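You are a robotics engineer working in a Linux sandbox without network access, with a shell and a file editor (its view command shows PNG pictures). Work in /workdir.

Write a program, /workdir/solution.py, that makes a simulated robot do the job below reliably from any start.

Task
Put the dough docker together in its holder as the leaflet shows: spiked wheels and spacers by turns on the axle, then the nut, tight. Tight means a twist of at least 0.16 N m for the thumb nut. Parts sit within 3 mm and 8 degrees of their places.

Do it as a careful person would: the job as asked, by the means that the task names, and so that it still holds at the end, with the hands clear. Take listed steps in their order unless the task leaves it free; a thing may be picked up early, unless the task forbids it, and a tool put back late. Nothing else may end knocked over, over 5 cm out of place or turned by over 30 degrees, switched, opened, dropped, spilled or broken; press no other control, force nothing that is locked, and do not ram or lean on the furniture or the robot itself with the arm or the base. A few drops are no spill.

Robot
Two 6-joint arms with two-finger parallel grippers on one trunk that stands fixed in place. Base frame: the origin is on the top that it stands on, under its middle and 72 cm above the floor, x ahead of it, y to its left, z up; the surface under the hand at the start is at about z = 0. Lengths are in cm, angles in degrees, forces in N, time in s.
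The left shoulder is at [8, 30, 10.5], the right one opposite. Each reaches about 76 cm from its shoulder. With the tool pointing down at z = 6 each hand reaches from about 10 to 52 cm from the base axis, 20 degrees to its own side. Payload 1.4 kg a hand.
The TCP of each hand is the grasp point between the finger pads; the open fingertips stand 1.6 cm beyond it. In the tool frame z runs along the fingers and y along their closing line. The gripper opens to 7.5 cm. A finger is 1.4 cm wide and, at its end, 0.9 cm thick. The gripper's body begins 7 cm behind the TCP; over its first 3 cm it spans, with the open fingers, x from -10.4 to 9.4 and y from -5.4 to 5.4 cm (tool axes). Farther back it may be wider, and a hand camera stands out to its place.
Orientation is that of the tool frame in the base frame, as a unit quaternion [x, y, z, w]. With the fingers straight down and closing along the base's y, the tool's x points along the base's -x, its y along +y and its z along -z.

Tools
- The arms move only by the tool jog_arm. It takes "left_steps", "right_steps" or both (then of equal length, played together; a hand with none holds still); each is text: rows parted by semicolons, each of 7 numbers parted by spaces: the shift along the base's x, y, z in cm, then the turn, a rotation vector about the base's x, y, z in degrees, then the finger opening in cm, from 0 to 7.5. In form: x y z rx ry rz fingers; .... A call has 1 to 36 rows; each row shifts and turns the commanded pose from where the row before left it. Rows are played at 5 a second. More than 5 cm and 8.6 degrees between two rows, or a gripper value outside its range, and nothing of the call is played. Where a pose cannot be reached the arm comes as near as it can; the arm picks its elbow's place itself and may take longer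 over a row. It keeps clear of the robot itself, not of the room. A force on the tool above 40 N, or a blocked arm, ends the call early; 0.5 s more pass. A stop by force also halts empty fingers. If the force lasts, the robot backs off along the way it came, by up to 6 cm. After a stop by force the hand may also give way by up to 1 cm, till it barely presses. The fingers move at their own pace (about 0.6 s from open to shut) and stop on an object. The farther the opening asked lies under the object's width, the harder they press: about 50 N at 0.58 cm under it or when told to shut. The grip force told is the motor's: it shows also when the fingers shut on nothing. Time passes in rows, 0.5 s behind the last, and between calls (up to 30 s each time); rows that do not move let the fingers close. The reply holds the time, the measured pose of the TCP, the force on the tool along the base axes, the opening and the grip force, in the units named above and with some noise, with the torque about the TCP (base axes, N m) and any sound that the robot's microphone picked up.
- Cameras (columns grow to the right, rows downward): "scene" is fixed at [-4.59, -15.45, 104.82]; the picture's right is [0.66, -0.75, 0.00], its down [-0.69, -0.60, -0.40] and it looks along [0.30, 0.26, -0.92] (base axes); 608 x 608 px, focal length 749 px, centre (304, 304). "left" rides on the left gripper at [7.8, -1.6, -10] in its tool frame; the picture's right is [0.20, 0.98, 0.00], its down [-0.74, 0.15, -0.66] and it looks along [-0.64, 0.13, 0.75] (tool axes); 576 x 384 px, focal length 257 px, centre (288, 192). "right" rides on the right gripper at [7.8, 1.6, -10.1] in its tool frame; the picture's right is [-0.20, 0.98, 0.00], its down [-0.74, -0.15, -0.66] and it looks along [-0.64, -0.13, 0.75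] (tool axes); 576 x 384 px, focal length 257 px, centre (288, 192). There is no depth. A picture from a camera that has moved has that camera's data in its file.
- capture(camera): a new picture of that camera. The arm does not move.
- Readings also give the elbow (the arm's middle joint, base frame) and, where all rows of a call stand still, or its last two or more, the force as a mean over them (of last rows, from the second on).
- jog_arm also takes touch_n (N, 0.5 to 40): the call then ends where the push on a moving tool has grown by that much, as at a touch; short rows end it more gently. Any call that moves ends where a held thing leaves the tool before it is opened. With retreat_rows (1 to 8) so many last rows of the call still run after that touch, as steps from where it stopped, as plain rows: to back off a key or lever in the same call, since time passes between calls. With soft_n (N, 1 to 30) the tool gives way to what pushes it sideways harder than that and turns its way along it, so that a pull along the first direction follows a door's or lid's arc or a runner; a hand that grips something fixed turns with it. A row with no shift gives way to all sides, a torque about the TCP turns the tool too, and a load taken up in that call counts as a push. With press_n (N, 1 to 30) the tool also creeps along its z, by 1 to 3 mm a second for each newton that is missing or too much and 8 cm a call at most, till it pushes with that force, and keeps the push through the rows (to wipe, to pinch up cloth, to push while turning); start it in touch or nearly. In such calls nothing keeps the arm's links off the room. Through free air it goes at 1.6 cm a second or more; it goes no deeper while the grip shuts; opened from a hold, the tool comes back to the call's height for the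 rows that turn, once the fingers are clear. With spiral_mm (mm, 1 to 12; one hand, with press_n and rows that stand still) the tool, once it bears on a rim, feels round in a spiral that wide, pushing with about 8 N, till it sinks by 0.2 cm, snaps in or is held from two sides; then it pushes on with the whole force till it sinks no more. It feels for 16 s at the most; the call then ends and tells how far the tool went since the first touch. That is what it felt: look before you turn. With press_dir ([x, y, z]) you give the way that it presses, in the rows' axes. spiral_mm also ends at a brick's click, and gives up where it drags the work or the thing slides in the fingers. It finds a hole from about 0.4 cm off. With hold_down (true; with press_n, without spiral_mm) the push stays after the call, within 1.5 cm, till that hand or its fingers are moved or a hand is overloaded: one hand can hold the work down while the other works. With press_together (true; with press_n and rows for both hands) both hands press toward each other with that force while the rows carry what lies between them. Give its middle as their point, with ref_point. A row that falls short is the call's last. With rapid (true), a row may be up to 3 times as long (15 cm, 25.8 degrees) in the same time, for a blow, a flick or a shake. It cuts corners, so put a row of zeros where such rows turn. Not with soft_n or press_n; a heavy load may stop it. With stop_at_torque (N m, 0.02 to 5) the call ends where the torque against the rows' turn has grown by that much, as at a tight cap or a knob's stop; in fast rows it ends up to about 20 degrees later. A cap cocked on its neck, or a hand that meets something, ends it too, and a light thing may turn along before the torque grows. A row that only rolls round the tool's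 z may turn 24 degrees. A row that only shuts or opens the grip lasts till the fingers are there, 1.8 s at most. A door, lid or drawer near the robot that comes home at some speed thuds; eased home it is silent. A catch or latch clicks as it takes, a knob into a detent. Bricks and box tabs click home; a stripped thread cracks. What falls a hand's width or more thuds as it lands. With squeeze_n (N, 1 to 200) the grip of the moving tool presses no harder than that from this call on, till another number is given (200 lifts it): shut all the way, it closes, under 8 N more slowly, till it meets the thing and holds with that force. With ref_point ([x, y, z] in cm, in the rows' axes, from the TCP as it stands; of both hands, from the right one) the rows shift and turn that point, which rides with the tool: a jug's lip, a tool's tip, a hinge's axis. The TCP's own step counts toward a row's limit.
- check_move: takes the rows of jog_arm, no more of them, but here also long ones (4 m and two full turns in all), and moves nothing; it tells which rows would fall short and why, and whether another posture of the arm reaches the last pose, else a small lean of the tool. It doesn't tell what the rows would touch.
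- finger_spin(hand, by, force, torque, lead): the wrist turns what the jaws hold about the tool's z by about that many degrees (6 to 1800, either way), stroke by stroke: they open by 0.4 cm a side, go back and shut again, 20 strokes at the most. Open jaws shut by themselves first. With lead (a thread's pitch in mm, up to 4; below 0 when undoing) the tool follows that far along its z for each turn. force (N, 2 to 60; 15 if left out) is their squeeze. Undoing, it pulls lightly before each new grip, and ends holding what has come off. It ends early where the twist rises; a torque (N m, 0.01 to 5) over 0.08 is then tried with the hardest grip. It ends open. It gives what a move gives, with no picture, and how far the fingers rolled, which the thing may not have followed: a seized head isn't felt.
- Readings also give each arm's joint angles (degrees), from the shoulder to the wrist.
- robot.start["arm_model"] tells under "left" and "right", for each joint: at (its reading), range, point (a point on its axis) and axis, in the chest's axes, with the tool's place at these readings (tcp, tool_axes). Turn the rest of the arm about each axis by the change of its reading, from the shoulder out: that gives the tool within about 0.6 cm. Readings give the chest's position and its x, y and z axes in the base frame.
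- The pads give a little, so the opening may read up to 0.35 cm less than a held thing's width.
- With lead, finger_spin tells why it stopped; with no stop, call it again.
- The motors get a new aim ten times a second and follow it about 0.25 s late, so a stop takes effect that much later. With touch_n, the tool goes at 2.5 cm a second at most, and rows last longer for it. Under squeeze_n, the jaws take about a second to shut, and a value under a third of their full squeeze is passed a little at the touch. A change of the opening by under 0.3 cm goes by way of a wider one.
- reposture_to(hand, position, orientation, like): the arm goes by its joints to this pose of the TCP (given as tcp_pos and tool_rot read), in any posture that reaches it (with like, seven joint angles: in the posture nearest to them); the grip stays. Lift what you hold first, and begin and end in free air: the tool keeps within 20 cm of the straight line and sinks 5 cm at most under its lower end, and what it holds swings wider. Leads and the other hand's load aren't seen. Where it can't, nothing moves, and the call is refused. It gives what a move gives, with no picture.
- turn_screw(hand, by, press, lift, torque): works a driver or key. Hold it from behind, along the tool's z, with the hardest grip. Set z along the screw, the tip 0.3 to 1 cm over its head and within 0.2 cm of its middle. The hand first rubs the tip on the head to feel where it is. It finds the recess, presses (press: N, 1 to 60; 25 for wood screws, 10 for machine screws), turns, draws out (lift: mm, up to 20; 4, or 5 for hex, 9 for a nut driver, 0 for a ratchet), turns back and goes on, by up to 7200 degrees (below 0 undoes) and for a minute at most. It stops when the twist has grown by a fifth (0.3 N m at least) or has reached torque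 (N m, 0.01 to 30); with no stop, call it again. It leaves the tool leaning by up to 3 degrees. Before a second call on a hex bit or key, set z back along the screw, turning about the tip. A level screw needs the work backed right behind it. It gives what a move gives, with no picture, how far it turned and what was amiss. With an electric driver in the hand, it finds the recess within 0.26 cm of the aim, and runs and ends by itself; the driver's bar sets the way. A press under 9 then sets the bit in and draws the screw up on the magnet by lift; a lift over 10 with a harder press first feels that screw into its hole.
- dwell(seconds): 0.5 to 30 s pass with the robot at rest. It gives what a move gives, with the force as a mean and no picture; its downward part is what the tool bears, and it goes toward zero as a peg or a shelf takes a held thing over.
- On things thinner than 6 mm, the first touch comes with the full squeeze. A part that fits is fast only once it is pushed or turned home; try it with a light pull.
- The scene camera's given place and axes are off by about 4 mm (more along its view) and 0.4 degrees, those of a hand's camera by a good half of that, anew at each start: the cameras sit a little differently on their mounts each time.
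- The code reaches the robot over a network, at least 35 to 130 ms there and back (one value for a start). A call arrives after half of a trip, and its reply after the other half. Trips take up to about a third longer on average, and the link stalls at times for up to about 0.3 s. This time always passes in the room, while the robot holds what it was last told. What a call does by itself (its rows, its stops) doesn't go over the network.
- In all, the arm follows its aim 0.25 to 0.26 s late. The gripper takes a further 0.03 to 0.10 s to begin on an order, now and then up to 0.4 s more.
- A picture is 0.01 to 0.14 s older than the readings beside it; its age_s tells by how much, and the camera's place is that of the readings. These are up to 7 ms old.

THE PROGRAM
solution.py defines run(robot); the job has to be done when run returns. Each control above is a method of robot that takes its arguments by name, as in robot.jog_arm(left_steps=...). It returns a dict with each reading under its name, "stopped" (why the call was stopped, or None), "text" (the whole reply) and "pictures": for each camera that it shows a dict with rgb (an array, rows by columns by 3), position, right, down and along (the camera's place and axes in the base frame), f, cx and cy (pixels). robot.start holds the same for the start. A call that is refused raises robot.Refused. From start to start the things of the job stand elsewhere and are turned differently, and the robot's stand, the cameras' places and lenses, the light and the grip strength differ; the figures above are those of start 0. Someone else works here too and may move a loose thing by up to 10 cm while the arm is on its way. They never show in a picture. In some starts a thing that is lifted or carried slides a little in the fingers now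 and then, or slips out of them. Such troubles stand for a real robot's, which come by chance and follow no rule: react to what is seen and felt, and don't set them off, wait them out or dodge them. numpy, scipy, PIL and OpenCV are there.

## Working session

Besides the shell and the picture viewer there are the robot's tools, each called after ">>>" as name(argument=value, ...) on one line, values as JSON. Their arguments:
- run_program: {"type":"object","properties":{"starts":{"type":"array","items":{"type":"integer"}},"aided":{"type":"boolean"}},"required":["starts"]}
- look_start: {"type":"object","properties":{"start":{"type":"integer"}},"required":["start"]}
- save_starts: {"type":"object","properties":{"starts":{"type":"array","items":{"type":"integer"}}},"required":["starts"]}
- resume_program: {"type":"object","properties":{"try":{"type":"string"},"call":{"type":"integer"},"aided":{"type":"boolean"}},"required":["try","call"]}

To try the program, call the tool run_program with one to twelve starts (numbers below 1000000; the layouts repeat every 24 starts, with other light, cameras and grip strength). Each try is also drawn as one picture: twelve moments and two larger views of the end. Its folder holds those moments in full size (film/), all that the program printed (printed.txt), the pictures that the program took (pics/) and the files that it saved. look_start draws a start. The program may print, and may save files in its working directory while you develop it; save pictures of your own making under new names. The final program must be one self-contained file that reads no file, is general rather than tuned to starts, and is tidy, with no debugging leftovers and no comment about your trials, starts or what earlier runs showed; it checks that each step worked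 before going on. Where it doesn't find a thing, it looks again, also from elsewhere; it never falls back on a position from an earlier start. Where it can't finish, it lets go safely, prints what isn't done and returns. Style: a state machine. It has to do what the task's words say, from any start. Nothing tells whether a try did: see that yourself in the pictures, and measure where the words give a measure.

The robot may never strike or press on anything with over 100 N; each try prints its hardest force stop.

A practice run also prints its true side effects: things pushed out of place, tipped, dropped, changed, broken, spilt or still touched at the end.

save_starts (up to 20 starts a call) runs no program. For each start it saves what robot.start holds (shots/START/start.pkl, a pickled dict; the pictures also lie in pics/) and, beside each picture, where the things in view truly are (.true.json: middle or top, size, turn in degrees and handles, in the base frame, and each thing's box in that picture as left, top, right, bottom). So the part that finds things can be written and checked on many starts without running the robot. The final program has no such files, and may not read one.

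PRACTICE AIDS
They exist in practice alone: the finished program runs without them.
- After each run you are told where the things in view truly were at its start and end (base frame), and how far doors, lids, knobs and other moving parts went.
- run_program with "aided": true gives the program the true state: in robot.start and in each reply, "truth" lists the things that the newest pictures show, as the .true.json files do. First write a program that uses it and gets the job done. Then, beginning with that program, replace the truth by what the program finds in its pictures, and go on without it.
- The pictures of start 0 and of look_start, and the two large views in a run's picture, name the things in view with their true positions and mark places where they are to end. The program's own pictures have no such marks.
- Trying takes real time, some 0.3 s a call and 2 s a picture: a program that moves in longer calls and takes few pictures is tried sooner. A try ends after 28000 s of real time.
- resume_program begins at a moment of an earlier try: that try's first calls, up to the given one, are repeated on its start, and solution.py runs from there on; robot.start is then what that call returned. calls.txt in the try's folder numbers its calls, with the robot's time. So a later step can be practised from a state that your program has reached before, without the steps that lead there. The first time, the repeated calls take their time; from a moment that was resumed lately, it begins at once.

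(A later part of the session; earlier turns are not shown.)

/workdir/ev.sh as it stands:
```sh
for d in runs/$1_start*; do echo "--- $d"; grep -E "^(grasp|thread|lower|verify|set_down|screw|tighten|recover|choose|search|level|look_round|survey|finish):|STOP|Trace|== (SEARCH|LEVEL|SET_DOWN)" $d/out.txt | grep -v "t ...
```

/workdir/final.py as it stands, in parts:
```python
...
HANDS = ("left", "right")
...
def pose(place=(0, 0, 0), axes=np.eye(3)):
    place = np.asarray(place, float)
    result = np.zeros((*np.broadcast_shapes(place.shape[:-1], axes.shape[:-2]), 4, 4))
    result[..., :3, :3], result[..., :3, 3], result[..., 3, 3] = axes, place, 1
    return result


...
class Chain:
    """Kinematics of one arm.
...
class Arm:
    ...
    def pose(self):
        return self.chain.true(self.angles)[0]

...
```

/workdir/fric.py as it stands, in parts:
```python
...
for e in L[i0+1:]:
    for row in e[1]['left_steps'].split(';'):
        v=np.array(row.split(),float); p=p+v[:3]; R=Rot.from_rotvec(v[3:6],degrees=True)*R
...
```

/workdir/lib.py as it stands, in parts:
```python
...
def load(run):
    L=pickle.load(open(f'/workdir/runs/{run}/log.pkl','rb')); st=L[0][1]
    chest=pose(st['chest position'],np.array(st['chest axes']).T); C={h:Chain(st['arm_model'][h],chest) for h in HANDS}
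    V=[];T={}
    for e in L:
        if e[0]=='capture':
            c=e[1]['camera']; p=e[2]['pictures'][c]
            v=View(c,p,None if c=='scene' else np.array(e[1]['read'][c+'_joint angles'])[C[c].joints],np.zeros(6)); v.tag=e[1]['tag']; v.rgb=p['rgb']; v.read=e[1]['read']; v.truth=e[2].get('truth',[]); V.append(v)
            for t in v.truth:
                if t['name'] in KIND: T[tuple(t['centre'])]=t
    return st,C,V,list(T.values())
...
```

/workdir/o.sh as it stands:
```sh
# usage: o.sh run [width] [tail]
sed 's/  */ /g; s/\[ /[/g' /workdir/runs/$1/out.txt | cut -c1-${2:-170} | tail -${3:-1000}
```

>>> run_program(starts=[55,79,64,65,66,67,68,69], aided=true)

```text
start 55: the program ran to its end; ended at 895 s after 366 calls; force stops 0; side effects: none; picture: runs/040_start55/film.png
truly, at the start (base frame, cm): spiked wheel middle [16.8, 7.7, 0.7], turned 22.0 degrees; spacer middle [30.2, -5.1, 0.6], turned -39.0 degrees; spiked wheel middle [21.7, 21.3, 0.7], turned -151.0 degrees; spacer middle [17.7, -16.4, 0.6], turned 164.0 degrees; spiked wheel middle [32.6, 13.9, 0.7], turned 177.0 degrees; spacer middle [28.6, -0.4, 0.6], turned -150.0 degrees; spiked wheel middle [36.9, 30.6, 0.7], turned -39.0 degrees; spacer middle [21.6, -0.7, 0.6], turned -124.0 degrees; spiked wheel middle [45.7, 16.2, 0.7], turned -171.0 degrees; thumb nut middle [41.5, -3.8, 0.9], turned -70.0 degrees; window gable middle [38.5, -20.0, 5.7], turned -90.0 degrees; roof panel middle [43.0, -20.0, 4.9], turned -90.0 degrees; door gable middle [34.0, -20.0, 5.7], turned -90.0 degrees; roof panel middle [47.5, -20.0, 4.9], turned -90.0 degrees; large panel holder middle [36.3, -20.0, 1.0], turned -90.0 degrees; gingerbread wall middle [29.5, -20.0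, 3.3], turned -90.0 degrees
truly, at the end (base frame, cm): spiked wheel middle [28.0, 7.0, 5.3], turned 24.0 degrees; spacer middle [28.0, 6.9, 9.1], turned -36.0 degrees; spiked wheel middle [27.9, 6.9, 7.9], turned 130.0 degrees; spacer middle [28.0, 7.0, 11.7], turned -139.0 degrees; spiked wheel middle [28.0, 6.9, 2.7], turned -150.0 degrees; spacer middle [27.9, 7.0, 4.0], turned -92.0 degrees; spiked wheel middle [27.9, 6.9, 13.0], turned -112.0 degrees; spacer middle [28.0, 7.0, 6.6], turned -124.0 degrees; spiked wheel middle [27.9, 6.9, 10.4], turned 134.0 degrees; thumb nut middle [28.0, 7.0, 14.8], turned -20.0 degrees; gingerbread man middle [41.7, -66.0, 3.7], turned -90.0 degrees; gingerbread fence middle [36.5, -66.0, 2.5], turned -90.0 degrees; gingerbread chimney middle [29.0, -65.5, 2.0], turned -90.0 degrees; forked tree half middle [46.9, -66.0, 4.3], turned -90.0 degrees; small figure holder middle [41.7, -69.9, 1.0], turned -90.0 degrees; iced cake board middle [33.0, -45.0, 0.9], turned -90.0 degrees
MB 280 seated 9 tight True setbacks 1 real 2124 cpu 191 sim 894.7 {'jog_arm': (228, 1634), 'capture': (98, 139), 'check_move': (39, 55), 'reposture_to': (1, 1)}

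start 79: the program ran to its end; ended at 974 s after 392 calls; force stops 0; side effects: none; picture: runs/040_start79/film.png
truly, at the start (base frame, cm): spiked wheel middle [16.8, 7.7, 0.7], turned 22.0 degrees; spacer middle [30.2, -5.1, 0.6], turned -39.0 degrees; spiked wheel middle [21.7, 21.3, 0.7], turned -151.0 degrees; spacer middle [17.7, -16.4, 0.6], turned 164.0 degrees; spiked wheel middle [32.6, 13.9, 0.7], turned 177.0 degrees; spacer middle [28.6, -0.4, 0.6], turned -150.0 degrees; spiked wheel middle [36.9, 30.6, 0.7], turned -39.0 degrees; spacer middle [21.6, -0.7, 0.6], turned -124.0 degrees; spiked wheel middle [45.7, 16.2, 0.7], turned -171.0 degrees; thumb nut middle [41.5, -3.8, 0.9], turned -70.0 degrees; window gable middle [38.5, -20.0, 5.7], turned -90.0 degrees; roof panel middle [43.0, -20.0, 4.9], turned -90.0 degrees; door gable middle [34.0, -20.0, 5.7], turned -90.0 degrees; roof panel middle [47.5, -20.0, 4.9], turned -90.0 degrees; large panel holder middle [36.3, -20.0, 1.0], turned -90.0 degrees; gingerbread wall middle [29.5, -20.0, 3.3], turned -90.0 degrees
truly, at the end (base frame, cm): spiked wheel middle [27.9, 7.0, 5.3], turned 25.0 degrees; spiked wheel middle [28.0, 6.9, 7.9], turned 129.0 degrees; spacer middle [27.9, 6.9, 11.7], turned -138.0 degrees; spiked wheel middle [28.0, 7.0, 2.7], turned -150.0 degrees; spiked wheel middle [27.9, 6.9, 13.0], turned -111.0 degrees; spiked wheel middle [27.9, 6.9, 10.4], turned 135.0 degrees; thumb nut middle [28.0, 7.0, 14.8], turned -10.0 degrees; gingerbread man middle [41.7, -66.0, 3.7], turned -90.0 degrees; gingerbread fence middle [36.5, -66.0, 2.5], turned -90.0 degrees; gingerbread chimney middle [29.0, -65.5, 2.0], turned -90.0 degrees; forked tree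 half middle [46.9, -66.0, 4.3], turned -90.0 degrees; iced cake board middle [33.0, -45.0, 0.9], turned -90.0 degrees; small figure holder middle [41.7, -69.9, 1.0], turned -90.0 degrees; leaflet middle [62.9, -45.0, 13.3], turned -90.0 degrees; door gable middle [34.0, -20.0, 5.7], turned -90.0 degrees; window gable middle [38.5, -20.0, 5.7], turned -90.0 degrees
MB 286 seated 9 tight True setbacks 1 real 2218 cpu 206 sim 974.0 {'jog_arm': (251, 1681), 'capture': (102, 150), 'check_move': (39, 55)}

start 64: the program ran to its end; ended at 1178 s after 551 calls; force stops 0; side effects: none; picture: runs/040_start64/film.png
truly, at the start (base frame, cm): spiked wheel middle [15.0, 8.5, 0.7], turned -147.0 degrees; spacer middle [12.5, -6.0, 0.6], turned 151.0 degrees; spiked wheel middle [3.0, 15.0, 0.7], turned -135.0 degrees; spacer middle [14.9, -20.5, 0.6], turned -54.0 degrees; spiked wheel middle [27.0, 9.6, 0.7], turned -170.0 degrees; spacer middle [34.2, -12.7, 0.6], turned -99.0 degrees; spiked wheel middle [22.8, 18.1, 0.7], turned -100.0 degrees; spacer middle [26.3, -13.3, 0.6], turned 48.0 degrees; spiked wheel middle [38.2, 14.6, 0.7], turned 30.0 degrees; thumb nut middle [29.1, -6.2, 0.9], turned -158.0 degrees; roof panel middle [38.0, -25.0, 4.9], turned -90.0 degrees; roof panel middle [42.5, -25.0, 4.9], turned -90.0 degrees; window gable middle [33.5, -25.0, 5.7], turned -90.0 degrees; door gable middle [29.0, -25.0, 5.7], turned -90.0 degrees; large panel holder middle [31.3, -25.0, 1.0], turned -90.0 degrees; gingerbread wall middle [24.5, -25.0, 3.3], turned -90.0 degrees
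truly, at the end (base frame, cm): spiked wheel middle [23.0, 2.0, 13.0], turned -145.0 degrees; spiked wheel middle [23.0, 2.1, 10.4], turned -120.0 degrees; spacer middle [23.0, 2.0, 11.7], turned -84.0 degrees; spiked wheel middle [23.0, 2.0, 2.7], turned -123.0 degrees; spiked wheel middle [23.0, 2.0, 7.9], turned 160.0 degrees; spiked wheel middle [23.0, 2.1, 5.3], turned -5.0 degrees; thumb nut middle [23.0, 2.1, 14.8], turned -93.0 degrees; gingerbread man middle [36.7, -71.0, 3.7], turned -90.0 degrees; forked tree half middle [41.9, -71.0, 4.3], turned -90.0 degrees; gingerbread fence middle [31.5, -71.0, 2.5], turned -90.0 degrees; iced cake board middle [28.0, -50.0, 0.9], turned -90.0 degrees; gingerbread chimney middle [24.0, -70.5, 2.0], turned -90.0 degrees; small figure holder middle [36.7, -74.9, 1.0], turned -90.0 degrees; leaflet middle [57.9, -50.0, 13.3], turned -90.0 degrees; roof panel middle [38.0, -25.0, 4.9], turned -90.0 degrees; window gable middle [33.5, -25.0, 5.7], turned -90.0 degrees
MB 331 seated 9 tight True setbacks 4 real 2624 cpu 273 sim 1178.4 {'jog_arm': (307, 1898), 'capture': (122, 180), 'check_move': (122, 157)}

start 65: the program ran to its end; ended at 953 s after 404 calls; force stops 0; side effects: none; picture: runs/040_start65/film.png
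truly, at the start (base frame, cm): spiked wheel middle [15.5, 2.9, 0.7], turned -65.0 degrees; spacer middle [19.0, -7.5, 0.6], turned 106.0 degrees; spiked wheel middle [6.6, 14.4, 0.7], turned 81.0 degrees; spacer middle [16.3, -17.5, 0.6], turned -12.0 degrees; spiked wheel middle [25.7, 14.2, 0.7], turned 20.0 degrees; spacer middle [32.1, -12.3, 0.6], turned 28.0 degrees; spiked wheel middle [43.1, 32.1, 0.7], turned -135.0 degrees; spacer middle [26.8, -12.3, 0.6], turned 40.0 degrees; spiked wheel middle [42.2, 12.2, 0.7], turned 127.0 degrees; thumb nut middle [46.4, -8.8, 0.9], turned 62.0 degrees; window gable middle [38.5, -25.0, 5.7], turned -90.0 degrees; roof panel middle [43.0, -25.0, 4.9], turned -90.0 degrees; door gable middle [34.0, -25.0, 5.7], turned -90.0 degrees; roof panel middle [47.5, -25.0, 4.9], turned -90.0 degrees; large panel holder middle [36.3, -25.0, 1.0], turned -90.0 degrees; gingerbread wall middle [29.5, -25.0, 3.3], turned -90.0 degrees
truly, at the end (base frame, cm): spiked wheel middle [28.0, 2.0, 5.3], turned -66.0 degrees; spiked wheel middle [28.0, 2.0, 10.4], turned 22.0 degrees; spacer middle [28.0, 2.0, 11.7], turned -68.0 degrees; spiked wheel middle [27.9, 2.0, 2.7], turned -6.0 degrees; spacer middle [27.9, 2.0, 9.1], turned 76.0 degrees; spiked wheel middle [28.0, 2.0, 13.0], turned 100.0 degrees; spacer middle [28.0, 2.0, 6.6], turned 100.0 degrees; spiked wheel middle [27.9, 2.0, 7.9], turned 152.0 degrees; thumb nut middle [28.0, 2.0, 14.8], turned 124.0 degrees; iced cake board middle [33.0, -50.0, 0.9], turned -90.0 degrees; gingerbread man middle [41.7, -71.0, 3.7], turned -90.0 degrees; gingerbread fence middle [36.5, -71.0, 2.5], turned -90.0 degrees; gingerbread chimney middle [29.0, -70.5, 2.0], turned -90.0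 degrees; forked tree half middle [46.9, -71.0, 4.3], turned -90.0 degrees; small figure holder middle [41.7, -74.9, 1.0], turned -90.0 degrees; leaflet middle [62.9, -50.0, 13.3], turned -90.0 degrees
MB 293 seated 9 tight True setbacks 2 real 2227 cpu 209 sim 952.8 {'jog_arm': (248, 1667), 'capture': (105, 148), 'check_move': (51, 80)}

start 66: the program ran to its end; ended at 937 s after 382 calls; force stops 0; side effects: none; picture: runs/040_start66/film.png
truly, at the start (base frame, cm): spiked wheel middle [12.7, 6.7, 0.7], turned 15.0 degrees; spacer middle [21.6, 1.8, 0.6], turned -148.0 degrees; spiked wheel middle [15.6, 22.4, 0.7], turned 179.0 degrees; spacer middle [24.6, -7.4, 0.6], turned 143.0 degrees; spiked wheel middle [31.1, 17.0, 0.7], turned -80.0 degrees; spacer middle [39.0, -5.4, 0.6], turned 123.0 degrees; spiked wheel middle [32.2, 31.8, 0.7], turned -18.0 degrees; spacer middle [32.1, -7.1, 0.6], turned 124.0 degrees; spiked wheel middle [46.6, 25.7, 0.7], turned 152.0 degrees; thumb nut middle [38.3, 0.5, 0.9], turned 74.0 degrees; window gable middle [38.5, -20.0, 5.7], turned -90.0 degrees; roof panel middle [43.0, -20.0, 4.9], turned -90.0 degrees; door gable middle [34.0, -20.0, 5.7], turned -90.0 degrees; roof panel middle [47.5, -20.0, 4.9], turned -90.0 degrees; large panel holder middle [36.3, -20.0, 1.0], turned -90.0 degrees; gingerbread wall middle [29.5, -20.0, 3.3], turned -90.0 degrees
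truly, at the end (base frame, cm): spiked wheel middle [28.0, 7.0, 5.3], turned 21.0 degrees; spiked wheel middle [27.9, 7.0, 13.0], turned 101.0 degrees; spacer middle [27.9, 7.0, 9.1], turned 168.0 degrees; spiked wheel middle [28.0, 6.9, 2.7], turned -70.0 degrees; spacer middle [27.9, 7.0, 11.7], turned -178.0 degrees; spiked wheel middle [28.0, 7.0, 7.9], turned -88.0 degrees; spiked wheel middle [28.0, 7.0, 10.4], turned 104.0 degrees; thumb nut middle [28.0, 7.0, 14.8], turned 69.0 degrees; gingerbread man middle [41.7, -66.0, 3.7], turned -90.0 degrees; gingerbread fence middle [36.5, -66.0, 2.5], turned -90.0 degrees; gingerbread chimney middle [29.0, -65.5, 2.0], turned -90.0 degrees; forked tree half middle [46.9, -66.0, 4.3], turned -90.0 degrees; small figure holder middle [41.7, -69.9, 1.0], turned -90.0 degrees; iced cake board middle [33.0, -45.0, 0.9], turned -90.0 degrees; leaflet middle [62.9, -45.0, 13.3], turned -90.0 degrees; door gable middle [34.0, -20.0, 5.7], turned -90.0 degrees
MB 296 seated 9 tight True setbacks 2 real 2146 cpu 222 sim 936.8 {'jog_arm': (228, 1559), 'capture': (103, 139), 'check_move': (48, 88), 'reposture_to': (1, 2)}

start 67: the program ran to its end; ended at 940 s after 398 calls; force stops 0; side effects: none; picture: runs/040_start67/film.png
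truly, at the start (base frame, cm): spiked wheel middle [17.0, 12.5, 0.7], turned -102.0 degrees; spacer middle [15.1, -13.7, 0.6], turned 117.0 degrees; spiked wheel middle [29.1, 36.5, 0.7], turned 41.0 degrees; spacer middle [18.6, -0.6, 0.6], turned -113.0 degrees; spiked wheel middle [36.4, 13.5, 0.7], turned -96.0 degrees; spacer middle [20.0, 4.4, 0.6], turned 153.0 degrees; spiked wheel middle [26.6, 24.0, 0.7], turned 17.0 degrees; spacer middle [36.4, -8.5, 0.6], turned -116.0 degrees; spiked wheel middle [39.3, 22.2, 0.7], turned 23.0 degrees; thumb nut middle [44.0, -4.6, 0.9], turned 92.0 degrees; window gable middle [38.5, -25.0, 5.7], turned -90.0 degrees; roof panel middle [43.0, -25.0, 4.9], turned -90.0 degrees; door gable middle [34.0, -25.0, 5.7], turned -90.0 degrees; roof panel middle [47.5, -25.0, 4.9], turned -90.0 degrees; large panel holder middle [36.3, -25.0, 1.0], turned -90.0 degrees; gingerbread wall middle [29.5, -25.0, 3.3], turned -90.0 degrees
truly, at the end (base frame, cm): spiked wheel middle [27.9, 2.0, 2.7], turned -151.0 degrees; spiked wheel middle [28.0, 2.0, 13.0], turned -37.0 degrees; spiked wheel middle [28.0, 2.1, 5.3], turned -66.0 degrees; spiked wheel middle [28.0, 2.0, 7.9], turned -45.0 degrees; spiked wheel middle [28.0, 2.1, 10.4], turned -34.0 degrees; thumb nut middle [28.0, 2.0, 14.8], turned -120.0 degrees; iced cake board middle [33.0, -50.0, 0.9], turned -90.0 degrees; gingerbread fence middle [36.5, -71.0, 2.5], turned -90.0 degrees; gingerbread man middle [41.7, -71.0, 3.7], turned -90.0 degrees; gingerbread chimney middle [29.0, -70.5, 2.0], turned -90.0 degrees; forked tree half middle [46.9, -71.0, 4.3], turned -90.0 degrees; small figure holder middle [41.7, -74.9, 1.0], turned -90.0 degrees; leaflet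 middle [62.9, -50.0, 13.3], turned -90.0 degrees; door gable middle [34.0, -25.0, 5.7], turned -90.0 degrees; window gable middle [38.5, -25.0, 5.7], turned -90.0 degrees; roof panel middle [43.0, -25.0, 4.9], turned -90.0 degrees
MB 299 seated 9 tight True setbacks 1 real 2421 cpu 209 sim 939.5 {'jog_arm': (253, 1836), 'capture': (103, 150), 'check_move': (42, 90)}

start 68: the program ran to its end; ended at 845 s after 345 calls; force stops 0; side effects: none; picture: runs/040_start68/film.png
truly, at the start (base frame, cm): spiked wheel middle [1.9, 16.1, 0.7], turned -133.0 degrees; spacer middle [19.2, -1.3, 0.6], turned -160.0 degrees; spiked wheel middle [26.2, 45.0, 0.7], turned 99.0 degrees; spacer middle [16.2, 2.6, 0.6], turned -2.0 degrees; spiked wheel middle [25.3, 19.2, 0.7], turned -76.0 degrees; spacer middle [31.6, -8.0, 0.6], turned -103.0 degrees; spiked wheel middle [28.5, 35.0, 0.7], turned -29.0 degrees; spacer middle [26.9, -7.8, 0.6], turned 28.0 degrees; spiked wheel middle [38.8, 25.8, 0.7], turned -35.0 degrees; thumb nut middle [35.1, -1.3, 0.9], turned -24.0 degrees; roof panel middle [38.0, -20.0, 4.9], turned -90.0 degrees; roof panel middle [42.5, -20.0, 4.9], turned -90.0 degrees; window gable middle [33.5, -20.0, 5.7], turned -90.0 degrees; door gable middle [29.0, -20.0, 5.7], turned -90.0 degrees; large panel holder middle [31.3, -20.0, 1.0], turned -90.0 degrees; gingerbread wall middle [24.5, -20.0, 3.3], turned -90.0 degrees
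truly, at the end (base frame, cm): spiked wheel middle [23.0, 7.0, 5.3], turned -47.0 degrees; spiked wheel middle [23.0, 7.0, 13.0], turned -5.0 degrees; spiked wheel middle [23.0, 7.0, 2.7], turned -119.0 degrees; spacer middle [23.0, 7.1, 11.7], turned -29.0 degrees; spiked wheel middle [23.0, 7.0, 10.4], turned -104.0 degrees; spiked wheel middle [23.0, 7.1, 7.9], turned -75.0 degrees; thumb nut middle [23.0, 7.0, 14.8], turned -80.0 degrees; gingerbread man middle [36.7, -66.0, 3.7], turned -90.0 degrees; forked tree half middle [41.9, -66.0, 4.3], turned -90.0 degrees; gingerbread fence middle [31.5, -66.0, 2.5], turned -90.0 degrees; small figure holder middle [36.7, -69.9, 1.0], turned -90.0 degrees; iced cake board middle [28.0, -45.0, 0.9], turned -90.0 degrees; leaflet middle [57.9, -45.0, 13.3], turned -90.0 degrees; roof panel middle [38.0, -20.0, 4.9], turned -90.0 degrees; window gable middle [33.5, -20.0, 5.7], turned -90.0 degrees; roof panel middle [42.5, -20.0, 4.9], turned -90.0 degrees
MB 290 seated 9 tight True setbacks 1 real 2058 cpu 182 sim 844.9 {'jog_arm': (212, 1542), 'capture': (94, 138), 'check_move': (39, 60)}

start 69: the program ran to its end; ended at 1002 s after 440 calls; force stops 0; side effects: none; picture: runs/040_start69/film.png
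truly, at the start (base frame, cm): spiked wheel middle [18.9, 17.8, 0.7], turned -35.0 degrees; spacer middle [20.0, 10.9, 0.6], turned 176.0 degrees; spiked wheel middle [29.3, 40.8, 0.7], turned -47.0 degrees; spacer middle [23.2, 0.0, 0.6], turned -126.0 degrees; spiked wheel middle [33.3, 18.8, 0.7], turned -179.0 degrees; spacer middle [37.7, -5.6, 0.6], turned 68.0 degrees; spiked wheel middle [39.1, 33.7, 0.7], turned 38.0 degrees; spacer middle [27.5, -2.9, 0.6], turned -58.0 degrees; spiked wheel middle [45.6, 18.3, 0.7], turned 36.0 degrees; thumb nut middle [43.9, -1.4, 0.9], turned 51.0 degrees; window gable middle [38.5, -20.0, 5.7], turned -90.0 degrees; roof panel middle [43.0, -20.0, 4.9], turned -90.0 degrees; door gable middle [34.0, -20.0, 5.7], turned -90.0 degrees; roof panel middle [47.5, -20.0, 4.9], turned -90.0 degrees; large panel holder middle [36.3, -20.0, 1.0], turned -90.0 degrees; gingerbread wall middle [29.5, -20.0, 3.3], turned -90.0 degrees
truly, at the end (base frame, cm): spiked wheel middle [27.9, 7.1, 5.3], turned -15.0 degrees; spiked wheel middle [28.0, 7.0, 10.4], turned -90.0 degrees; spiked wheel middle [27.9, 7.0, 2.7], turned 133.0 degrees; spiked wheel middle [27.9, 7.0, 7.9], turned -18.0 degrees; spiked wheel middle [28.0, 7.0, 13.0], turned -66.0 degrees; thumb nut middle [28.0, 7.0, 14.8], turned 102.0 degrees; gingerbread man middle [41.7, -66.0, 3.7], turned -90.0 degrees; gingerbread fence middle [36.5, -66.0, 2.5], turned -90.0 degrees; gingerbread chimney middle [29.0, -65.5, 2.0], turned -90.0 degrees; forked tree half middle [46.9, -66.0, 4.3], turned -90.0 degrees; small figure holder middle [41.7, -69.9, 1.0], turned -90.0 degrees; iced cake board middle [33.0, -45.0, 0.9], turned -90.0 degrees; leaflet middle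 [62.9, -45.0, 13.3], turned -90.0 degrees; door gable middle [34.0, -20.0, 5.7], turned -90.0 degrees; window gable middle [38.5, -20.0, 5.7], turned -90.0 degrees; roof panel middle [43.0, -20.0, 4.9], turned -90.0 degrees
MB 292 seated 9 tight True setbacks 3 real 2647 cpu 208 sim 1002.2 {'jog_arm': (288, 2042), 'capture': (110, 169), 'check_move': (42, 102)}
```

```bash
cd /workdir; sh ev.sh 040 220 30; for d in runs/040_start*; do echo $d; grep -E "twist" $d/out.txt | tail -2; done
```

```text
--- runs/040_start55
grasp: the spacer is not where it was
STOP right ["right hand out of reach, approached as far as the arm can: row 1 (row 1: the arm can't take that pose from this posture; short by 0.0 cm and 3.0 degrees)"]
--- runs/040_start64
grasp: the wheel is not well between the fingers
STOP left ['heard: thud', 'stopped in row 18 (left hand): the held thing left the tool; the commanded pose is now the measured one']
thread: the left arm was stopped: stopped in row 18 (left hand): the held thing left the tool; the commanded pose is now the measured one
grasp: the wheel is not well between the fingers
== SET_DOWN 3
grasp: the wheel is not well between the fingers
== SET_DOWN 7
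--- runs/040_start65
STOP left ['heard: thud', 'stopped in row 24 (left hand): the held thing left the tool; the commanded pose is now the measured one']
thread: the left arm was stopped: stopped in row 24 (left hand): the held thing left the tool; the commanded pose is now the measured one
grasp: the wheel is not where it was
--- runs/040_start66
STOP right ["right hand out of reach, approached as far as the arm can: row 2 (row 2: the arm would meet the robot's body; short by 0.3 cm and 0.0 degrees)"]
grasp: the right arm was stopped: a pose was out of reach
STOP left ['stops so far: 1', "stopped in row 24 (left hand): the arm was blocked (arm near the robot's body); the commanded pose is now the measured one"]
grasp: the left arm was stopped: stopped in row 24 (left hand): the arm was blocked (arm near the robot's body); the commanded pose is now the measured one
== SET_DOWN 8
== SET_DOWN 9
--- runs/040_start67
grasp: the wheel is not where it was
== SET_DOWN 9
--- runs/040_start68
grasp: the wheel is not where it was
--- runs/040_start69
STOP left ['heard: thud', 'stopped in row 18 (left hand): the held thing left the tool; the commanded pose is now the measured one']
thread: the left arm was stopped: stopped in row 18 (left hand): the held thing left the tool; the commanded pose is now the measured one
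STOP left ['heard: thud', 'stopped in row 19 (left hand): the held thing left the tool; the commanded pose is now the measured one']
thread: the left arm was stopped: stopped in row 19 (left hand): the held thing left the tool; the commanded pose is now the measured one
tighten: the nut does not get tight
--- runs/040_start79
grasp: the fingers close to 0.02 cm on the spacer
runs/040_start55
      twist 0.36 - 0.09 3.02 [2.3, 0.5, 0.7]
      twist 0.58 - 0.09 3.02 [-1.1, -4.9, 0.0]
runs/040_start64
      twist 0.37 - 0.09 3.07 [0.6, -2.6, 0.1]
      twist 0.38 - 0.09 3.07 [-0.5, -3.7, 0.4]
runs/040_start65
      twist 0.35 - 0.08 3.01 [-0.4, -3.8, 0.5]
      twist 0.39 - 0.08 3.01 [-0.2, -4.7, 0.1]
runs/040_start66
      twist 0.34 - 0.08 3.08 [-3.1, 0.1, -0.2]
      twist 0.41 - 0.08 3.09 [-5.1, 3.1, -4.3]
runs/040_start67
      twist 0.12 - 0.08 3.03 [-1.1, -3.6, 0.3]
      twist 0.37 - 0.08 3.02 [-0.5, -2.9, 0.4]
runs/040_start68
      twist 0.25 - 0.07 3.08 [-2.2, 1.7, 0.4]
      twist 0.36 - 0.07 3.08 [-2.9, 2.1, 0.5]
runs/040_start69
      twist 0.36 - 0.08 3.02 [0.2, -4.1, -0.1]
      twist 0.45 - 0.08 3.02 [-0.7, -5.5, 0.0]
runs/040_start79
      twist 0.22 - 0.09 3.08 [-1.2, -4.1, 0.3]
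      twist 0.40 - 0.09 3.04 [-3.2, -8.3, 0.2]
```

```bash
cd /workdir; sh o.sh 040_start66 200 > /tmp/a; grep -n "STOP" /tmp/a | cut -c1-60; n=$(grep -n "STOP right" /tmp/a | head -1 | cut -d: -f1); sed -n "$((n-12)),$((n+14))p" /tmp/a; echo ......;  n=$(grep -n "STOP left" /tmp/a | head -1 | cut -d: -f1); sed -n "$((n-12)),$((n+40))p" /tmp/a
```

```text
148:STOP right ["right hand out of reach, approached as far 
219:STOP left ['stops so far: 1', "stopped in row 24 (left h
433:STOP left ['stops so far: 1', 'stopped in row 20 (left h
== VERIFY 3
 [136 right [([27.9, 7.0, 6.6], 0)] ]
 share 0.95
== CHOOSE 4
plan [15.48 22.4 0.69] right 135.0 25 True merit 1.98 spare 0.88 seen 1
== GRASP 4
 [139 right [] ]
 located 0.90 True [0.79 0.82]
 [141 right [] ]
 located 0.89 True [-0.1 -0.95]
 settle [-0.05 -0.13 0.49] [0.24 -0.06 0.12] [0.41 -1.23 0.35 -0.33 0.91 0.51]
 settle [-0.04 0.07 0.13] [0.24 -0.24 0.1 ] [0.5 -1.2 0.43 -0.62 1.09 0.5 ]
STOP right ["right hand out of reach, approached as far as the arm can: row 2 (row 2: the arm would meet the robot's body; short by 0.3 cm and 0.0 degrees)"]
grasp: the right arm was stopped: a pose was out of reach
== RECOVER 4
 anchor False
 anchor False
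 [146 right [] ]
== LOOK_ROUND 4
 anchor True
 [149 scene [] ]
 marks [('wheel', 16, array([15.49, 22.38])), ('wheel', 14, array([32.14, 31.77])), ('wheel', 19, array([46.53, 25.65])), ('spacer', 21, array([24.5 , -7.42])), ('spacer', 25, array([38.86, -5.42])), 
== CHOOSE 4
plan [32.14 31.77 0.71] left -3.0 20 True merit 2.60 spare 1.50 seen 1
== GRASP 4
 [152 left [] ]
 located 0.89 True [0.52 0.73]
......
 miss [0.13 -0.08 -2.36]
 settle [0.13 -0.08 0.14] [0.05 -0.27 0.04] [0.47 -0.63 0.25 -0.56 0.73 0.45]
 settle [0.03 -0.02 0.02] [-0.32 0.03 0.11] [0.31 -0.8 0.5 -0.77 0.4 0.56]
 sunk 0.80 [-0.01 0.08 0.8 ] [1.8, -0.7, 1.5] [0.22 -0.57 0.25 -0.32 0.35 0.38]
== LOWER 5
 low -0.29033673584295805 [2.2, -1.5, 1.7]
== VERIFY 5
 [185 left [([27.9, 7.0, 9.2], 0)] ]
 share 0.93
== CHOOSE 6
plan [15.49 22.41 0.7 ] left 45.0 20 True merit 1.30 spare 0.27 seen 1
== GRASP 6
STOP left ['stops so far: 1', "stopped in row 24 (left hand): the arm was blocked (arm near the robot's body); the commanded pose is now the measured one"]
grasp: the left arm was stopped: stopped in row 24 (left hand): the arm was blocked (arm near the robot's body); the commanded pose is now the measured one
== RECOVER 6
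 [190 left [] ]
== LOOK_ROUND 6
 [192 scene [] ]
 marks [('wheel', 17, array([15.48, 22.41])), ('wheel', 25, array([46.52, 25.68])), ('spacer', 31, array([38.86, -5.39])), ('nut', 19, array([38.12, 0.48]))]
== CHOOSE 6
plan [46.52 25.68 0.7 ] left 3.0 30 True merit 2.15 spare 1.50 seen 1
== GRASP 6
 [195 left [] ]
 located 0.89 True [-0.26 0.85]
 [197 left [] ]
 located 0.89 True [0.27 -0.52]
 settle [-0.03 -0.04 -0.06] [0.13 -0.4 0.04] [0.52 0.57 1.13 -1.55 0.82 0.39]
 down [-0.05 -0.03 -0.05] [-0. 0.48 -0.06] [0.3, 0.6, 1.5]
 [200 left [] ]
 bore fit 0.90 [-0.94 0.64] 5.73
 held [-0.3 -0.03 0.75] yaw -1.0 [-0.04 -0.02 -0.05]
== THREAD 6
 entry -45.0
 [203 left [([28.1, 6.9, 18.2], 1)] [0.22 -0.17 3.46] ]
 tip fit 0.91 [-0.82 0.18]
 bore fit 0.96 [-1.42 1.06] 5.73
 miss [-0.21 0.19 -2.19]
 settle [-0.21 0.19 0.31] [-0.61 -0.35 0.18] [0.46 -0.94 1.27 -1.22 0.65 0.61]
 settle [-0.02 -0.06 0.21] [-0.18 -0.34 0.01] [0.65 -0.7 0.93 -1.21 0.88 0.62]
 [205 left [([27.9, 7.1, 18.3], 1)] [0. 0.02 3.62] ]
 tip fit 0.92 [-0.58 -0.06]
 bore fit 0.96 [-0.3 -0.3] 5.73
 miss [-0. -0.05 -2.29]
 settle [-0. -0.05 0.21] [-0.18 -0.35 0.01] [0.65 -0.7 0.93 -1.21 0.88 0.62]
 sunk 0.93 [-0.05 0.07 0.93] [2.3, -2.4, 2.6] [0.56 -0.77 0.83 -0.88 0.82 0.62]
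== LOWER 6
 low 0.06787981564565015 [1.8, 0.0, 1.7]
== VERIFY 6
 [210 left [([28.0, 6.9, 10.5], 0)] ]
 share 0.98
== CHOOSE 7
plan [38.87 -5.38 0.61] right 0.0 25 True merit 2.16 spare 1.07 seen 1
== GRASP 7
```

```bash
cd /workdir; sh o.sh 040_start69 140 > /tmp/b; n=$(grep -n "== SCREW" /tmp/b | head -1 | cut -d: -f1); sed -n "$((n-14)),\$p" /tmp/b | grep -v "^ \[[0-9]* \|STOP"
```

```text
 entry 60.0
 tip fit 0.65 [1.48 1. ]
 bore fit 0.96 [0.48 1.48] 2.99
 miss [-0.04 0.03 -2.45]
 settle [-0.04 0.03 0.05] [0.33 0. -0.1 ] [0.48 -1.23 0.75 -1.17 0.53 0.46]
 bore fit 0.97 [0.42 -0.24] 2.99
 sunk 0.58 [0.03 -0.09 0.58] [0.9, 0.7, 2.1] [0.38 -0.8 0.58 -0.7 0.43 0.39]
== LOWER 9
 low 0.6489837196394426 [0.9, 0.7, 2.1]
== VERIFY 9
 share 1.00
== SCREW 9
 strokes 120.3385732207647 0.338573220764701
 nut 14.70 seen 14.57 fit 0.60 [([28.0, 7.0, 15.6], 102.0, 0)]
 torque 0.09 None 3.07 [-2.4, -5.5, -0.4]
 nut 14.59 seen 14.58 fit 0.71 [([28.0, 7.0, 15.5], -16.0, 0)]
 torque 0.10 None 3.06 [-1.3, -4.5, 0.1]
 nut 14.55 seen 14.44 fit 0.63 [([28.0, 7.0, 15.5], -135.0, 0)]
 torque 0.08 None 3.06 [-1.6, -5.4, 1.0]
 nut 14.45 seen 14.37 fit 0.64 [([28.0, 7.0, 15.4], 106.0, 0)]
 torque -0.06 stopped in row 4 ( 3.05 [-3.7, -3.5, -4.8]
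 nut 14.37 seen 14.44 fit 0.71 [([28.0, 7.0, 15.4], 98.0, 0)]
 torque 0.08 None 3.09 [-0.9, -5.7, -1.0]
 nut 14.36 seen 14.41 fit 0.73 [([28.0, 7.0, 15.4], -22.0, 0)]
 torque 0.12 None 3.11 [-2.6, -10.7, 0.2]
 nut 14.35 seen 14.37 fit 0.72 [([28.0, 7.0, 15.3], -141.0, 0)]
 torque 0.07 None 3.07 [-1.5, -6.1, -0.5]
 nut 14.32 seen 14.37 fit 0.72 [([28.0, 7.0, 15.3], 101.0, 0)]
 torque 0.12 None 3.07 [-2.2, -7.8, -0.1]
 nut 14.30 seen 14.30 fit 0.68 [([28.0, 7.0, 15.3], -17.0, 0)]
 torque 0.07 None 3.03 [-0.2, -2.8, 0.6]
 nut 14.26 seen 14.20 fit 0.72 [([28.0, 7.1, 15.2], -136.0, 0)]
 torque 0.08 None 3.04 [-0.8, -3.0, 0.6]
 nut 14.19 seen 14.20 fit 0.73 [([28.0, 7.0, 15.2], 105.0, 0)]
 torque 0.06 None 3.08 [0.3, -3.3, -0.6]
 nut 14.16 seen 14.17 fit 0.75 [([28.0, 7.0, 15.1], -14.0, 0)]
 torque -0.02 stopped in row 4 ( 3.03 [-2.8, -3.1, -1.0]
== TIGHTEN 9
 nut 13.85 seen 14.21 fit 0.78 [([28.0, 7.0, 15.1], -20.0, 0)]
 twist 0.08 - 0.08 3.07 [0.0, -5.1, -0.2]
 twist 0.10 - 0.08 3.07 [-1.1, -4.5, -0.1]
 twist 0.09 - 0.08 3.07 [-1.0, -5.2, 0.2]
 twist 0.09 - 0.08 3.07 [-1.5, -6.4, -0.3]
 twist 0.12 - 0.08 3.07 [-2.1, -5.9, 0.6]
 twist 0.14 - 0.08 3.07 [2.4, 4.7, 6.2]
 twist 0.06 - 0.08 3.07 [-2.1, -5.8, -0.9]
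 twist 0.14 - 0.08 3.07 [-1.1, -5.1, 0.4]
 twist 0.09 - 0.08 3.07 [-1.1, -5.9, -0.9]
 nut 13.85 seen 14.19 fit 0.77 [([28.0, 7.0, 15.1], -66.0, 0)]
 twist 0.07 - 0.08 3.04 [-0.3, -3.6, -0.3]
 twist 0.07 - 0.08 3.05 [0.4, -1.7, 0.7]
 twist 0.10 - 0.08 3.04 [-1.3, -4.8, 0.1]
 twist 0.09 - 0.08 3.04 [-0.9, -4.5, -0.2]
 twist 0.11 - 0.08 3.04 [-0.3, -3.3, 0.4]
 twist 0.12 - 0.08 3.04 [-1.6, -5.4, -0.6]
 twist 0.09 - 0.08 3.04 [-0.1, -5.1, 0.6]
 twist 0.12 - 0.08 3.04 [-2.6, -7.6, -0.1]
 twist 0.09 - 0.08 3.04 [-1.2, -5.8, 1.2]
 nut 13.85 seen 14.16 fit 0.80 [([28.0, 7.0, 15.1], -110.0, 0)]
 twist 0.13 - 0.08 3.08 [-1.2, -4.6, 0.0]
 twist 0.10 - 0.08 3.08 [-1.6, -4.9, 0.0]
 twist 0.08 - 0.08 3.08 [-1.5, -4.0, 0.7]
 twist 0.04 - 0.08 3.08 [-1.0, -4.3, -0.2]
 twist 0.08 - 0.08 3.08 [-1.9, -6.2, 0.9]
 twist 0.06 - 0.08 3.08 [0.6, 0.8, 0.2]
 twist 0.12 - 0.08 3.08 [-0.2, -4.8, 0.1]
 twist 0.06 - 0.08 3.08 [-0.4, -3.2, 0.3]
 twist 0.13 - 0.08 3.08 [2.0, 3.3, 2.4]
 nut 13.85 seen 14.19 fit 0.77 [([28.0, 7.0, 15.1], -155.0, 0)]
 twist 0.08 - 0.08 3.04 [-1.5, -3.6, 0.4]
 twist 0.09 - 0.08 3.05 [0.5, -2.9, -1.2]
 twist 0.15 - 0.08 3.05 [3.4, 3.8, 2.9]
 twist 0.09 - 0.08 3.05 [0.6, 1.9, 0.9]
 twist 0.10 - 0.08 3.05 [-1.0, -4.9, 0.4]
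 twist 0.08 - 0.08 3.05 [-1.2, -4.5, -0.5]
 twist 0.15 - 0.08 3.05 [1.2, 0.2, 0.7]
 twist 0.10 - 0.08 3.05 [-1.2, -6.3, -0.7]
 twist 0.10 - 0.08 3.05 [-3.3, -9.1, 0.1]
 nut 13.85 seen 14.17 fit 0.78 [([28.0, 7.0, 15.1], 161.0, 0)]
 twist 0.11 - 0.08 3.08 [-0.2, -2.4, -0.8]
 twist 0.07 - 0.08 3.08 [-0.6, -3.4, 0.0]
 twist 0.13 - 0.08 3.08 [-0.7, -5.4, -0.2]
 twist 0.12 - 0.08 3.08 [-1.3, -4.5, -0.3]
 twist 0.07 - 0.08 3.08 [-2.7, -8.7, -0.3]
 twist 0.08 - 0.08 3.08 [0.2, -2.2, 0.0]
 twist 0.06 - 0.08 3.08 [-3.4, -8.9, 0.0]
 twist 0.11 - 0.08 3.08 [-1.6, -5.4, 0.2]
 twist 0.10 - 0.08 3.08 [-3.3, -8.8, 0.3]
 nut 13.85 seen 14.13 fit 0.77 [([28.0, 7.0, 15.1], 116.0, 0)]
 twist 0.10 - 0.08 3.03 [0.4, -1.9, 0.3]
 twist 0.11 - 0.08 3.03 [1.3, -1.1, 0.3]
 twist 0.08 - 0.08 3.03 [-2.6, -7.6, -0.2]
 twist 0.11 - 0.08 3.03 [-3.9, -8.7, -0.2]
 twist 0.12 - 0.08 3.03 [-0.6, -5.5, 0.2]
 twist 0.05 - 0.08 3.03 [1.9, 2.2, 1.6]
 twist 0.08 - 0.08 3.03 [0.7, -0.4, 0.0]
 twist 0.09 - 0.08 3.03 [-1.5, -6.0, -0.4]
 twist 0.12 - 0.08 3.03 [-2.5, -6.4, -0.4]
tighten: the nut does not get tight
== RECOVER 9
== VERIFY 9
 share 1.00
== SCREW 9
 strokes 120.33864539924778 0.33864539924778825
 nut 14.16 seen 14.06 fit 0.76 [([28.0, 7.0, 15.0], 71.0, 0)]
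 torque 0.10 None 3.07 [-1.6, -7.5, 0.1]
 nut 14.07 seen 13.99 fit 0.71 [([28.0, 7.1, 15.0], -47.0, 0)]
 torque 0.11 None 3.04 [-1.7, -4.8, -0.2]
 nut 13.99 seen 13.96 fit 0.69 [([28.0, 7.1, 15.0], -167.0, 0)]
 torque 0.06 None 3.05 [-1.2, -4.8, -0.6]
 nut 13.93 seen 13.86 fit 0.76 [([28.0, 7.0, 14.9], 74.0, 0)]
 torque 0.05 None 3.01 [-0.6, -5.3, -0.1]
 nut 13.86 seen 13.81 fit 0.81 [([28.0, 7.0, 14.9], -45.0, 0)]
 torque 0.07 None 3.04 [-1.3, -4.8, -0.5]
 nut 13.79 seen 13.81 fit 0.81 [([28.0, 7.0, 14.8], -164.0, 0)]
 torque -0.09 stopped in row 15 3.07 [0.0, 0.0, 1.5]
== TIGHTEN 9
 nut 13.85 seen 13.78 fit 0.87 [([28.0, 7.0, 14.8], 114.0, 0)]
 twist 0.20 - 0.08 3.06 [1.3, 1.0, 0.9]
 twist 0.32 - 0.08 3.02 [-0.9, -4.2, -0.5]
 twist 0.36 - 0.08 3.02 [0.2, -4.1, -0.1]
 twist 0.45 - 0.08 3.02 [-0.7, -5.5, 0.0]
== FINISH 9
done: all parts are on the axle and the nut is tight
MB 292 seated 9 tight True setbacks 3 real 2647 cpu 208 sim 1002.2 {'jog_arm': (288, 2042), 'capture': (110, 169), 'check_move': (42, 102)}
```

```bash
cd /workdir; sed -n 240,330p /tmp/a | grep -v "settle\|fit" | head -70; sed -n 433p /tmp/a; python - <<'E'
from lib import *
L=pickle.load(open('runs/040_start66/log.pkl','rb')); st=L[0][1]
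chest=pose(st['chest position'],np.array(st['chest axes']).T); C={h:Chain(st['arm_model'][h],chest) for h in HANDS}
print(C['left'].range, C['left'].points)
for i,e in enumerate(L):
    if e[0]=='jog_arm' and 'blocked' in (e[2]['stopped'] or ''):
        for k in L[i-2:i+3]:
            if k[0]=='jog_arm': print(k[0],list(k[1])); print(k[2]['text'])
        print(e[1]['left_steps'].replace('; ','\n'))
E
```

```text
 [203 left [([28.1, 6.9, 18.2], 1)] [0.22 -0.17 3.46] ]
 miss [-0.21 0.19 -2.19]
 [205 left [([27.9, 7.1, 18.3], 1)] [0. 0.02 3.62] ]
 miss [-0. -0.05 -2.29]
 sunk 0.93 [-0.05 0.07 0.93] [2.3, -2.4, 2.6] [0.56 -0.77 0.83 -0.88 0.82 0.62]
== LOWER 6
 low 0.06787981564565015 [1.8, 0.0, 1.7]
== VERIFY 6
 [210 left [([28.0, 6.9, 10.5], 0)] ]
 share 0.98
== CHOOSE 7
plan [38.87 -5.38 0.61] right 0.0 25 True merit 2.16 spare 1.07 seen 1
== GRASP 7
 [214 right [] ]
 located 0.91 True [-0.56 1.14]
 [216 right [] ]
 located 0.90 True [1.35 -1.41]
 down [0.02 -0.04 0.02] [-0.02 0.05 -0.27] [1.1, 0.6, 2.7]
 [220 right [] ]
 held [-0.24 -0.08 0.69] yaw 0.0 [0.03 0.04 0.15]
== THREAD 7
 entry 60.0
 [223 right [([28.0, 6.8, 17.8], 2)] [0.09 -0.11 3.09] ]
 miss [-0.06 0.09 -1.96]
 sunk 0.91 [0.02 -0.1 0.91] [3.5, 4.1, 2.8] [0.8 -1.3 0.56 -0.42 1.36 1.06]
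== LOWER 7
 low -0.15130690710562789 [3.5, 4.6, 2.1]
== VERIFY 7
 [229 right [([27.9, 7.0, 11.7], 0)] ]
 share 0.97
== CHOOSE 8
plan [15.49 22.42 0.7 ] left -120.0 20 True merit 1.11 spare 0.20 seen 1
 left hand would fall short: row 17, 18, 19, 20, 21, 22, 23, 24, 25, 26 (row 17: the arm would meet the robot's body; short by 0.9 cm and 1.0 degrees; 
plan [15.49 22.42 0.7 ] left -135.0 20 True merit 1.15 spare 0.22 seen 1
 left hand would fall short: row 19, 20, 21, 22, 23, 24, 25, 26, 27 (row 19: the arm would meet the robot's body; short by 3.6 cm and 7.0 degrees; no c
plan [15.49 22.42 0.7 ] left -120.0 25 True merit 1.12 spare 0.21 seen 1
 left hand would fall short: row 17, 18, 19, 20, 21, 22, 23, 24, 25, 26 (row 17: the arm would meet the robot's body; short by 0.3 cm and 0.0 degrees; 
plan [15.49 22.42 0.7 ] left -120.0 30 True merit 1.06 spare 0.19 seen 1
 left hand would fall short: row 18, 19, 20, 21, 22, 23, 24, 25, 26 (row 18: the arm would meet the robot's body; short by 4.3 cm and 6.0 degrees; no c
plan [15.49 22.42 0.7 ] left 30.0 -15 False merit 2.60 spare 1.50 seen 1
== GRASP 8
 [237 left [] ]
 located 0.88 True [0.6 -0.68]
 [239 left [] ]
 located 0.88 True [-0.7 0.6]
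 down [-0. 0.03 0. ] [0.05 0.18 -0.1 ] [-0.3, 1.5, 2.6]
 held [0.13 0. 0.49] yaw 0.0 [0.05 0.01 0.03]
== SET_DOWN 8
 [247 left [] ]
== CHOOSE 8
plan [32.21 19.94 0.7 ] left -22.0 20 True merit 2.60 spare 1.50 seen 1
== GRASP 8
 [250 left [] ]
 located 0.90 True [0.41 1.44]
 [252 left [] ]
 located 0.90 True [-0.44 0.05]
 down [0.06 0.1 -0.11] [0.14 -0.08 0.07] [0.1, 1.3, 1.4]
 [255 left [] ]
 held [-0.27 -0.1 0.56] yaw -15.0 [0.06 0.03 0.05]
== THREAD 8
 entry -65.0
 [258 left [([28.1, 6.9, 18.3], 0)] [0.15 -0.1 3.5 ] ]
 miss [-0.21 0.08 -2.2 ]
 [263 left [([27.8, 7.0, 18.5], 0)] [-0.05 -0.04 3.74] ]
 miss [0.04 0.01 -2.4 ]
STOP left ['stops so far: 1', 'stopped in row 20 (left hand): the torque grew by the amount asked; the commanded pose is now the measured one']
[[-148.  173.]
 [ -88.  118.]
 [   2.  175.]
 [ -88.   88.]
 [   2.  178.]
 [-118.  118.]] [[ 6.01 30.    6.4 ]
 [ 8.01 29.98 10.49]
 [19.21 29.88 34.4 ]
 [44.41 29.66 35.49]
 [48.27 29.63 28.04]
 [44.28 29.63 24.56]]
jog_arm ['left_steps']
time: 399.4
left_tcp_pos: [24.54, 11.02, 21.6]
left_tool_rot: [0.394, 0.901, -0.083, 0.162]
left_wrist_force: [-1.7, 0.2, -3.6]
left_torque: [-0.04, -0.08, 0.02]
left_grip_width: 3.39
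left_grasp_force: 0.2
left_joint angles: [44.6, -7.6, 0.0, 90.6, 76.2, 87.8, -2.2]
left_elbow: [4.75, 30.77, 36.85]
right_tcp_pos: [35.8, -59.32, 21.91]
right_tool_rot: [0.355, 0.893, -0.11, 0.255]
right_wrist_force: [1.1, -0.3, 0.2]
right_torque: [0.06, -0.01, 0.02]
right_grip_width: 7.18
right_grasp_force: 0.1
right_joint angles: [-44.3, 15.3, 0.0, 68.5, 63.9, 90.4, -1.1]
right_elbow: [12.45, -36.06, 36.02]
left joints allow a turn about the tool's z of: [120.0, -130.0]
chest position: [0.01, 0.0, 10.49]
chest axes: [[1.0, 0.0, 0.0], [0.0, 1.0, 0.0], [0.0, 0.0, 1.0]]
jog_arm ['left_steps']
time: 412.6
left_tcp_pos: [15.24, 22.17, 11.29]
left_tool_rot: [-0.35, 0.923, 0.032, 0.158]
left_wrist_force: [-1.7, -0.2, -1.2]
left_torque: [-0.02, -0.05, -0.03]
left_grip_width: 7.16
left_grasp_force: 0.1
left_joint angles: [45.0, -38.1, 0.0, 131.5, 82.3, 108.1, 85.9]
left_elbow: [-4.26, 40.16, 31.18]
right_tcp_pos: [35.82, -59.29, 21.92]
right_tool_rot: [0.354, 0.893, -0.11, 0.256]
right_wrist_force: [-0.1, -0.3, -0.4]
right_torque: [0.0, -0.01, -0.03]
right_grip_width: 7.18
right_grasp_force: 0.1
right_joint angles: [-44.2, 15.3, 0.0, 68.5, 63.9, 90.3, -1.1]
right_elbow: [12.45, -36.06, 36.02]
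left joints allow a turn about the tool's z of: [180.0, -20.0]
chest position: [0.01, 0.0, 10.49]
chest axes: [[1.0, 0.0, 0.0], [0.0, 1.0, 0.0], [0.0, 0.0, 1.0]]
stops so far: 1
stopped in row 24 (left hand): the arm was blocked (arm near the robot's body); the commanded pose is now the measured one
jog_arm ['left_steps']
time: 413.6
left_tcp_pos: [15.24, 22.17, 11.29]
left_tool_rot: [-0.35, 0.923, 0.032, 0.158]
left_wrist_force: [-0.3, -0.5, -1.0]
left_mean force: [-0.12, 0.39, -1.52]
left_torque: [0.0, 0.0, 0.04]
left_grip_width: 7.16
left_grasp_force: 0.0
left_joint angles: [45.0, -38.1, 0.0, 131.5, 82.3, 108.1, 85.9]
left_elbow: [-4.26, 40.16, 31.18]
right_tcp_pos: [35.82, -59.29, 21.92]
right_tool_rot: [0.354, 0.893, -0.11, 0.256]
right_wrist_force: [-0.1, 0.3, 0.6]
right_mean force: [0.07, 0.02, -0.21]
right_torque: [-0.01, -0.01, -0.01]
right_grip_width: 7.18
right_grasp_force: 0.1
right_joint angles: [-44.2, 15.3, 0.0, 68.5, 63.9, 90.3, -1.1]
right_elbow: [12.45, -36.06, 36.02]
left joints allow a turn about the tool's z of: [180.0, -20.0]
chest position: [0.01, 0.0, 10.49]
chest axes: [[1.0, 0.0, 0.0], [0.0, 1.0, 0.0], [0.0, 0.0, 1.0]]
stops so far: 1
jog_arm ['left_steps']
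time: 416.1
left_tcp_pos: [16.68, 22.1, 22.91]
left_tool_rot: [-0.324, 0.898, -0.14, 0.264]
left_wrist_force: [-1.6, 0.1, -3.5]
left_torque: [0.02, -0.02, 0.03]
left_grip_width: 7.16
left_grasp_force: 0.0
left_joint angles: [41.4, -47.4, 0.0, 111.0, 86.3, 108.2, 76.2]
left_elbow: [-7.27, 41.51, 28.7]
right_tcp_pos: [35.82, -59.29, 21.92]
right_tool_rot: [0.354, 0.893, -0.11, 0.256]
right_wrist_force: [0.0, -0.8, 0.2]
right_torque: [-0.02, -0.01, 0.01]
right_grip_width: 7.18
right_grasp_force: 0.0
right_joint angles: [-44.2, 15.3, 0.0, 68.5, 63.9, 90.3, -1.1]
right_elbow: [12.45, -36.06, 36.02]
left joints allow a turn about the tool's z of: [50.0, -30.0]
chest position: [0.01, 0.0, 10.49]
chest axes: [[1.0, 0.0, 0.0], [0.0, 1.0, 0.0], [0.0, 0.0, 1.0]]
stops so far: 1
-0.0701 0.6675 -0.5837 0.5178 -0.0170 3.7898 7.2000
-0.2191 0.6232 0.1102 -1.2861 -0.5108 5.3730 7.2000
-0.3952 0.7657 0.0679 -1.0706 -0.1567 5.3605 7.2000
-0.4403 0.7798 0.0588 -1.1379 -0.1356 5.3476 7.2000
-0.5989 0.8917 0.0089 -0.9463 0.1434 5.3350 7.2000
-0.7057 0.9508 -0.0285 -0.8516 0.2772 5.3250 7.2000
-0.6053 0.8317 0.0036 -1.1878 -0.0860 5.3121 7.2000
-0.5046 0.7197 0.0403 -1.5320 -0.4291 5.2911 7.2000
-0.5175 0.7058 0.0385 -1.6498 -0.4869 5.2644 7.2000
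-0.5296 0.6921 0.0368 -1.7646 -0.5462 5.2345 7.2000
-0.5411 0.6790 0.0351 -1.8757 -0.6074 5.2018 7.2000
-0.5517 0.6667 0.0335 -1.9823 -0.6706 5.1664 7.2000
-0.6695 0.5151 0.0320 -2.0870 -0.7240 4.4607 7.2000
-0.5880 0.6200 0.0306 -2.1855 -0.7764 4.9168 7.2000
-0.5657 0.6528 0.0295 -2.2669 -0.8460 5.0484 7.2000
-0.4254 0.4926 0.0218 -1.7395 -0.6880 3.7608 7.2000
-0.1413 0.1660 0.0074 -0.5844 -0.2408 1.2493 7.2000
-0.0864 -0.1377 -1.3990 1.2538 3.4729 0.8675 7.2000
-0.3625 0.0545 -2.3955 2.5805 4.5550 1.0885 7.2000
-0.3505 0.0567 -2.3722 3.7613 4.1130 0.8937 7.2000
0.0620 -0.5664 -2.2940 1.5774 3.4904 1.3345 7.2000
-0.3255 0.0492 -2.4537 3.2286 4.2254 1.4920 7.2000
-0.2401 0.0379 -1.8406 2.5189 3.0853 1.1610 7.2000
-0.0793 0.0129 -0.6137 0.8586 1.0121 0.3934 7.2000
```

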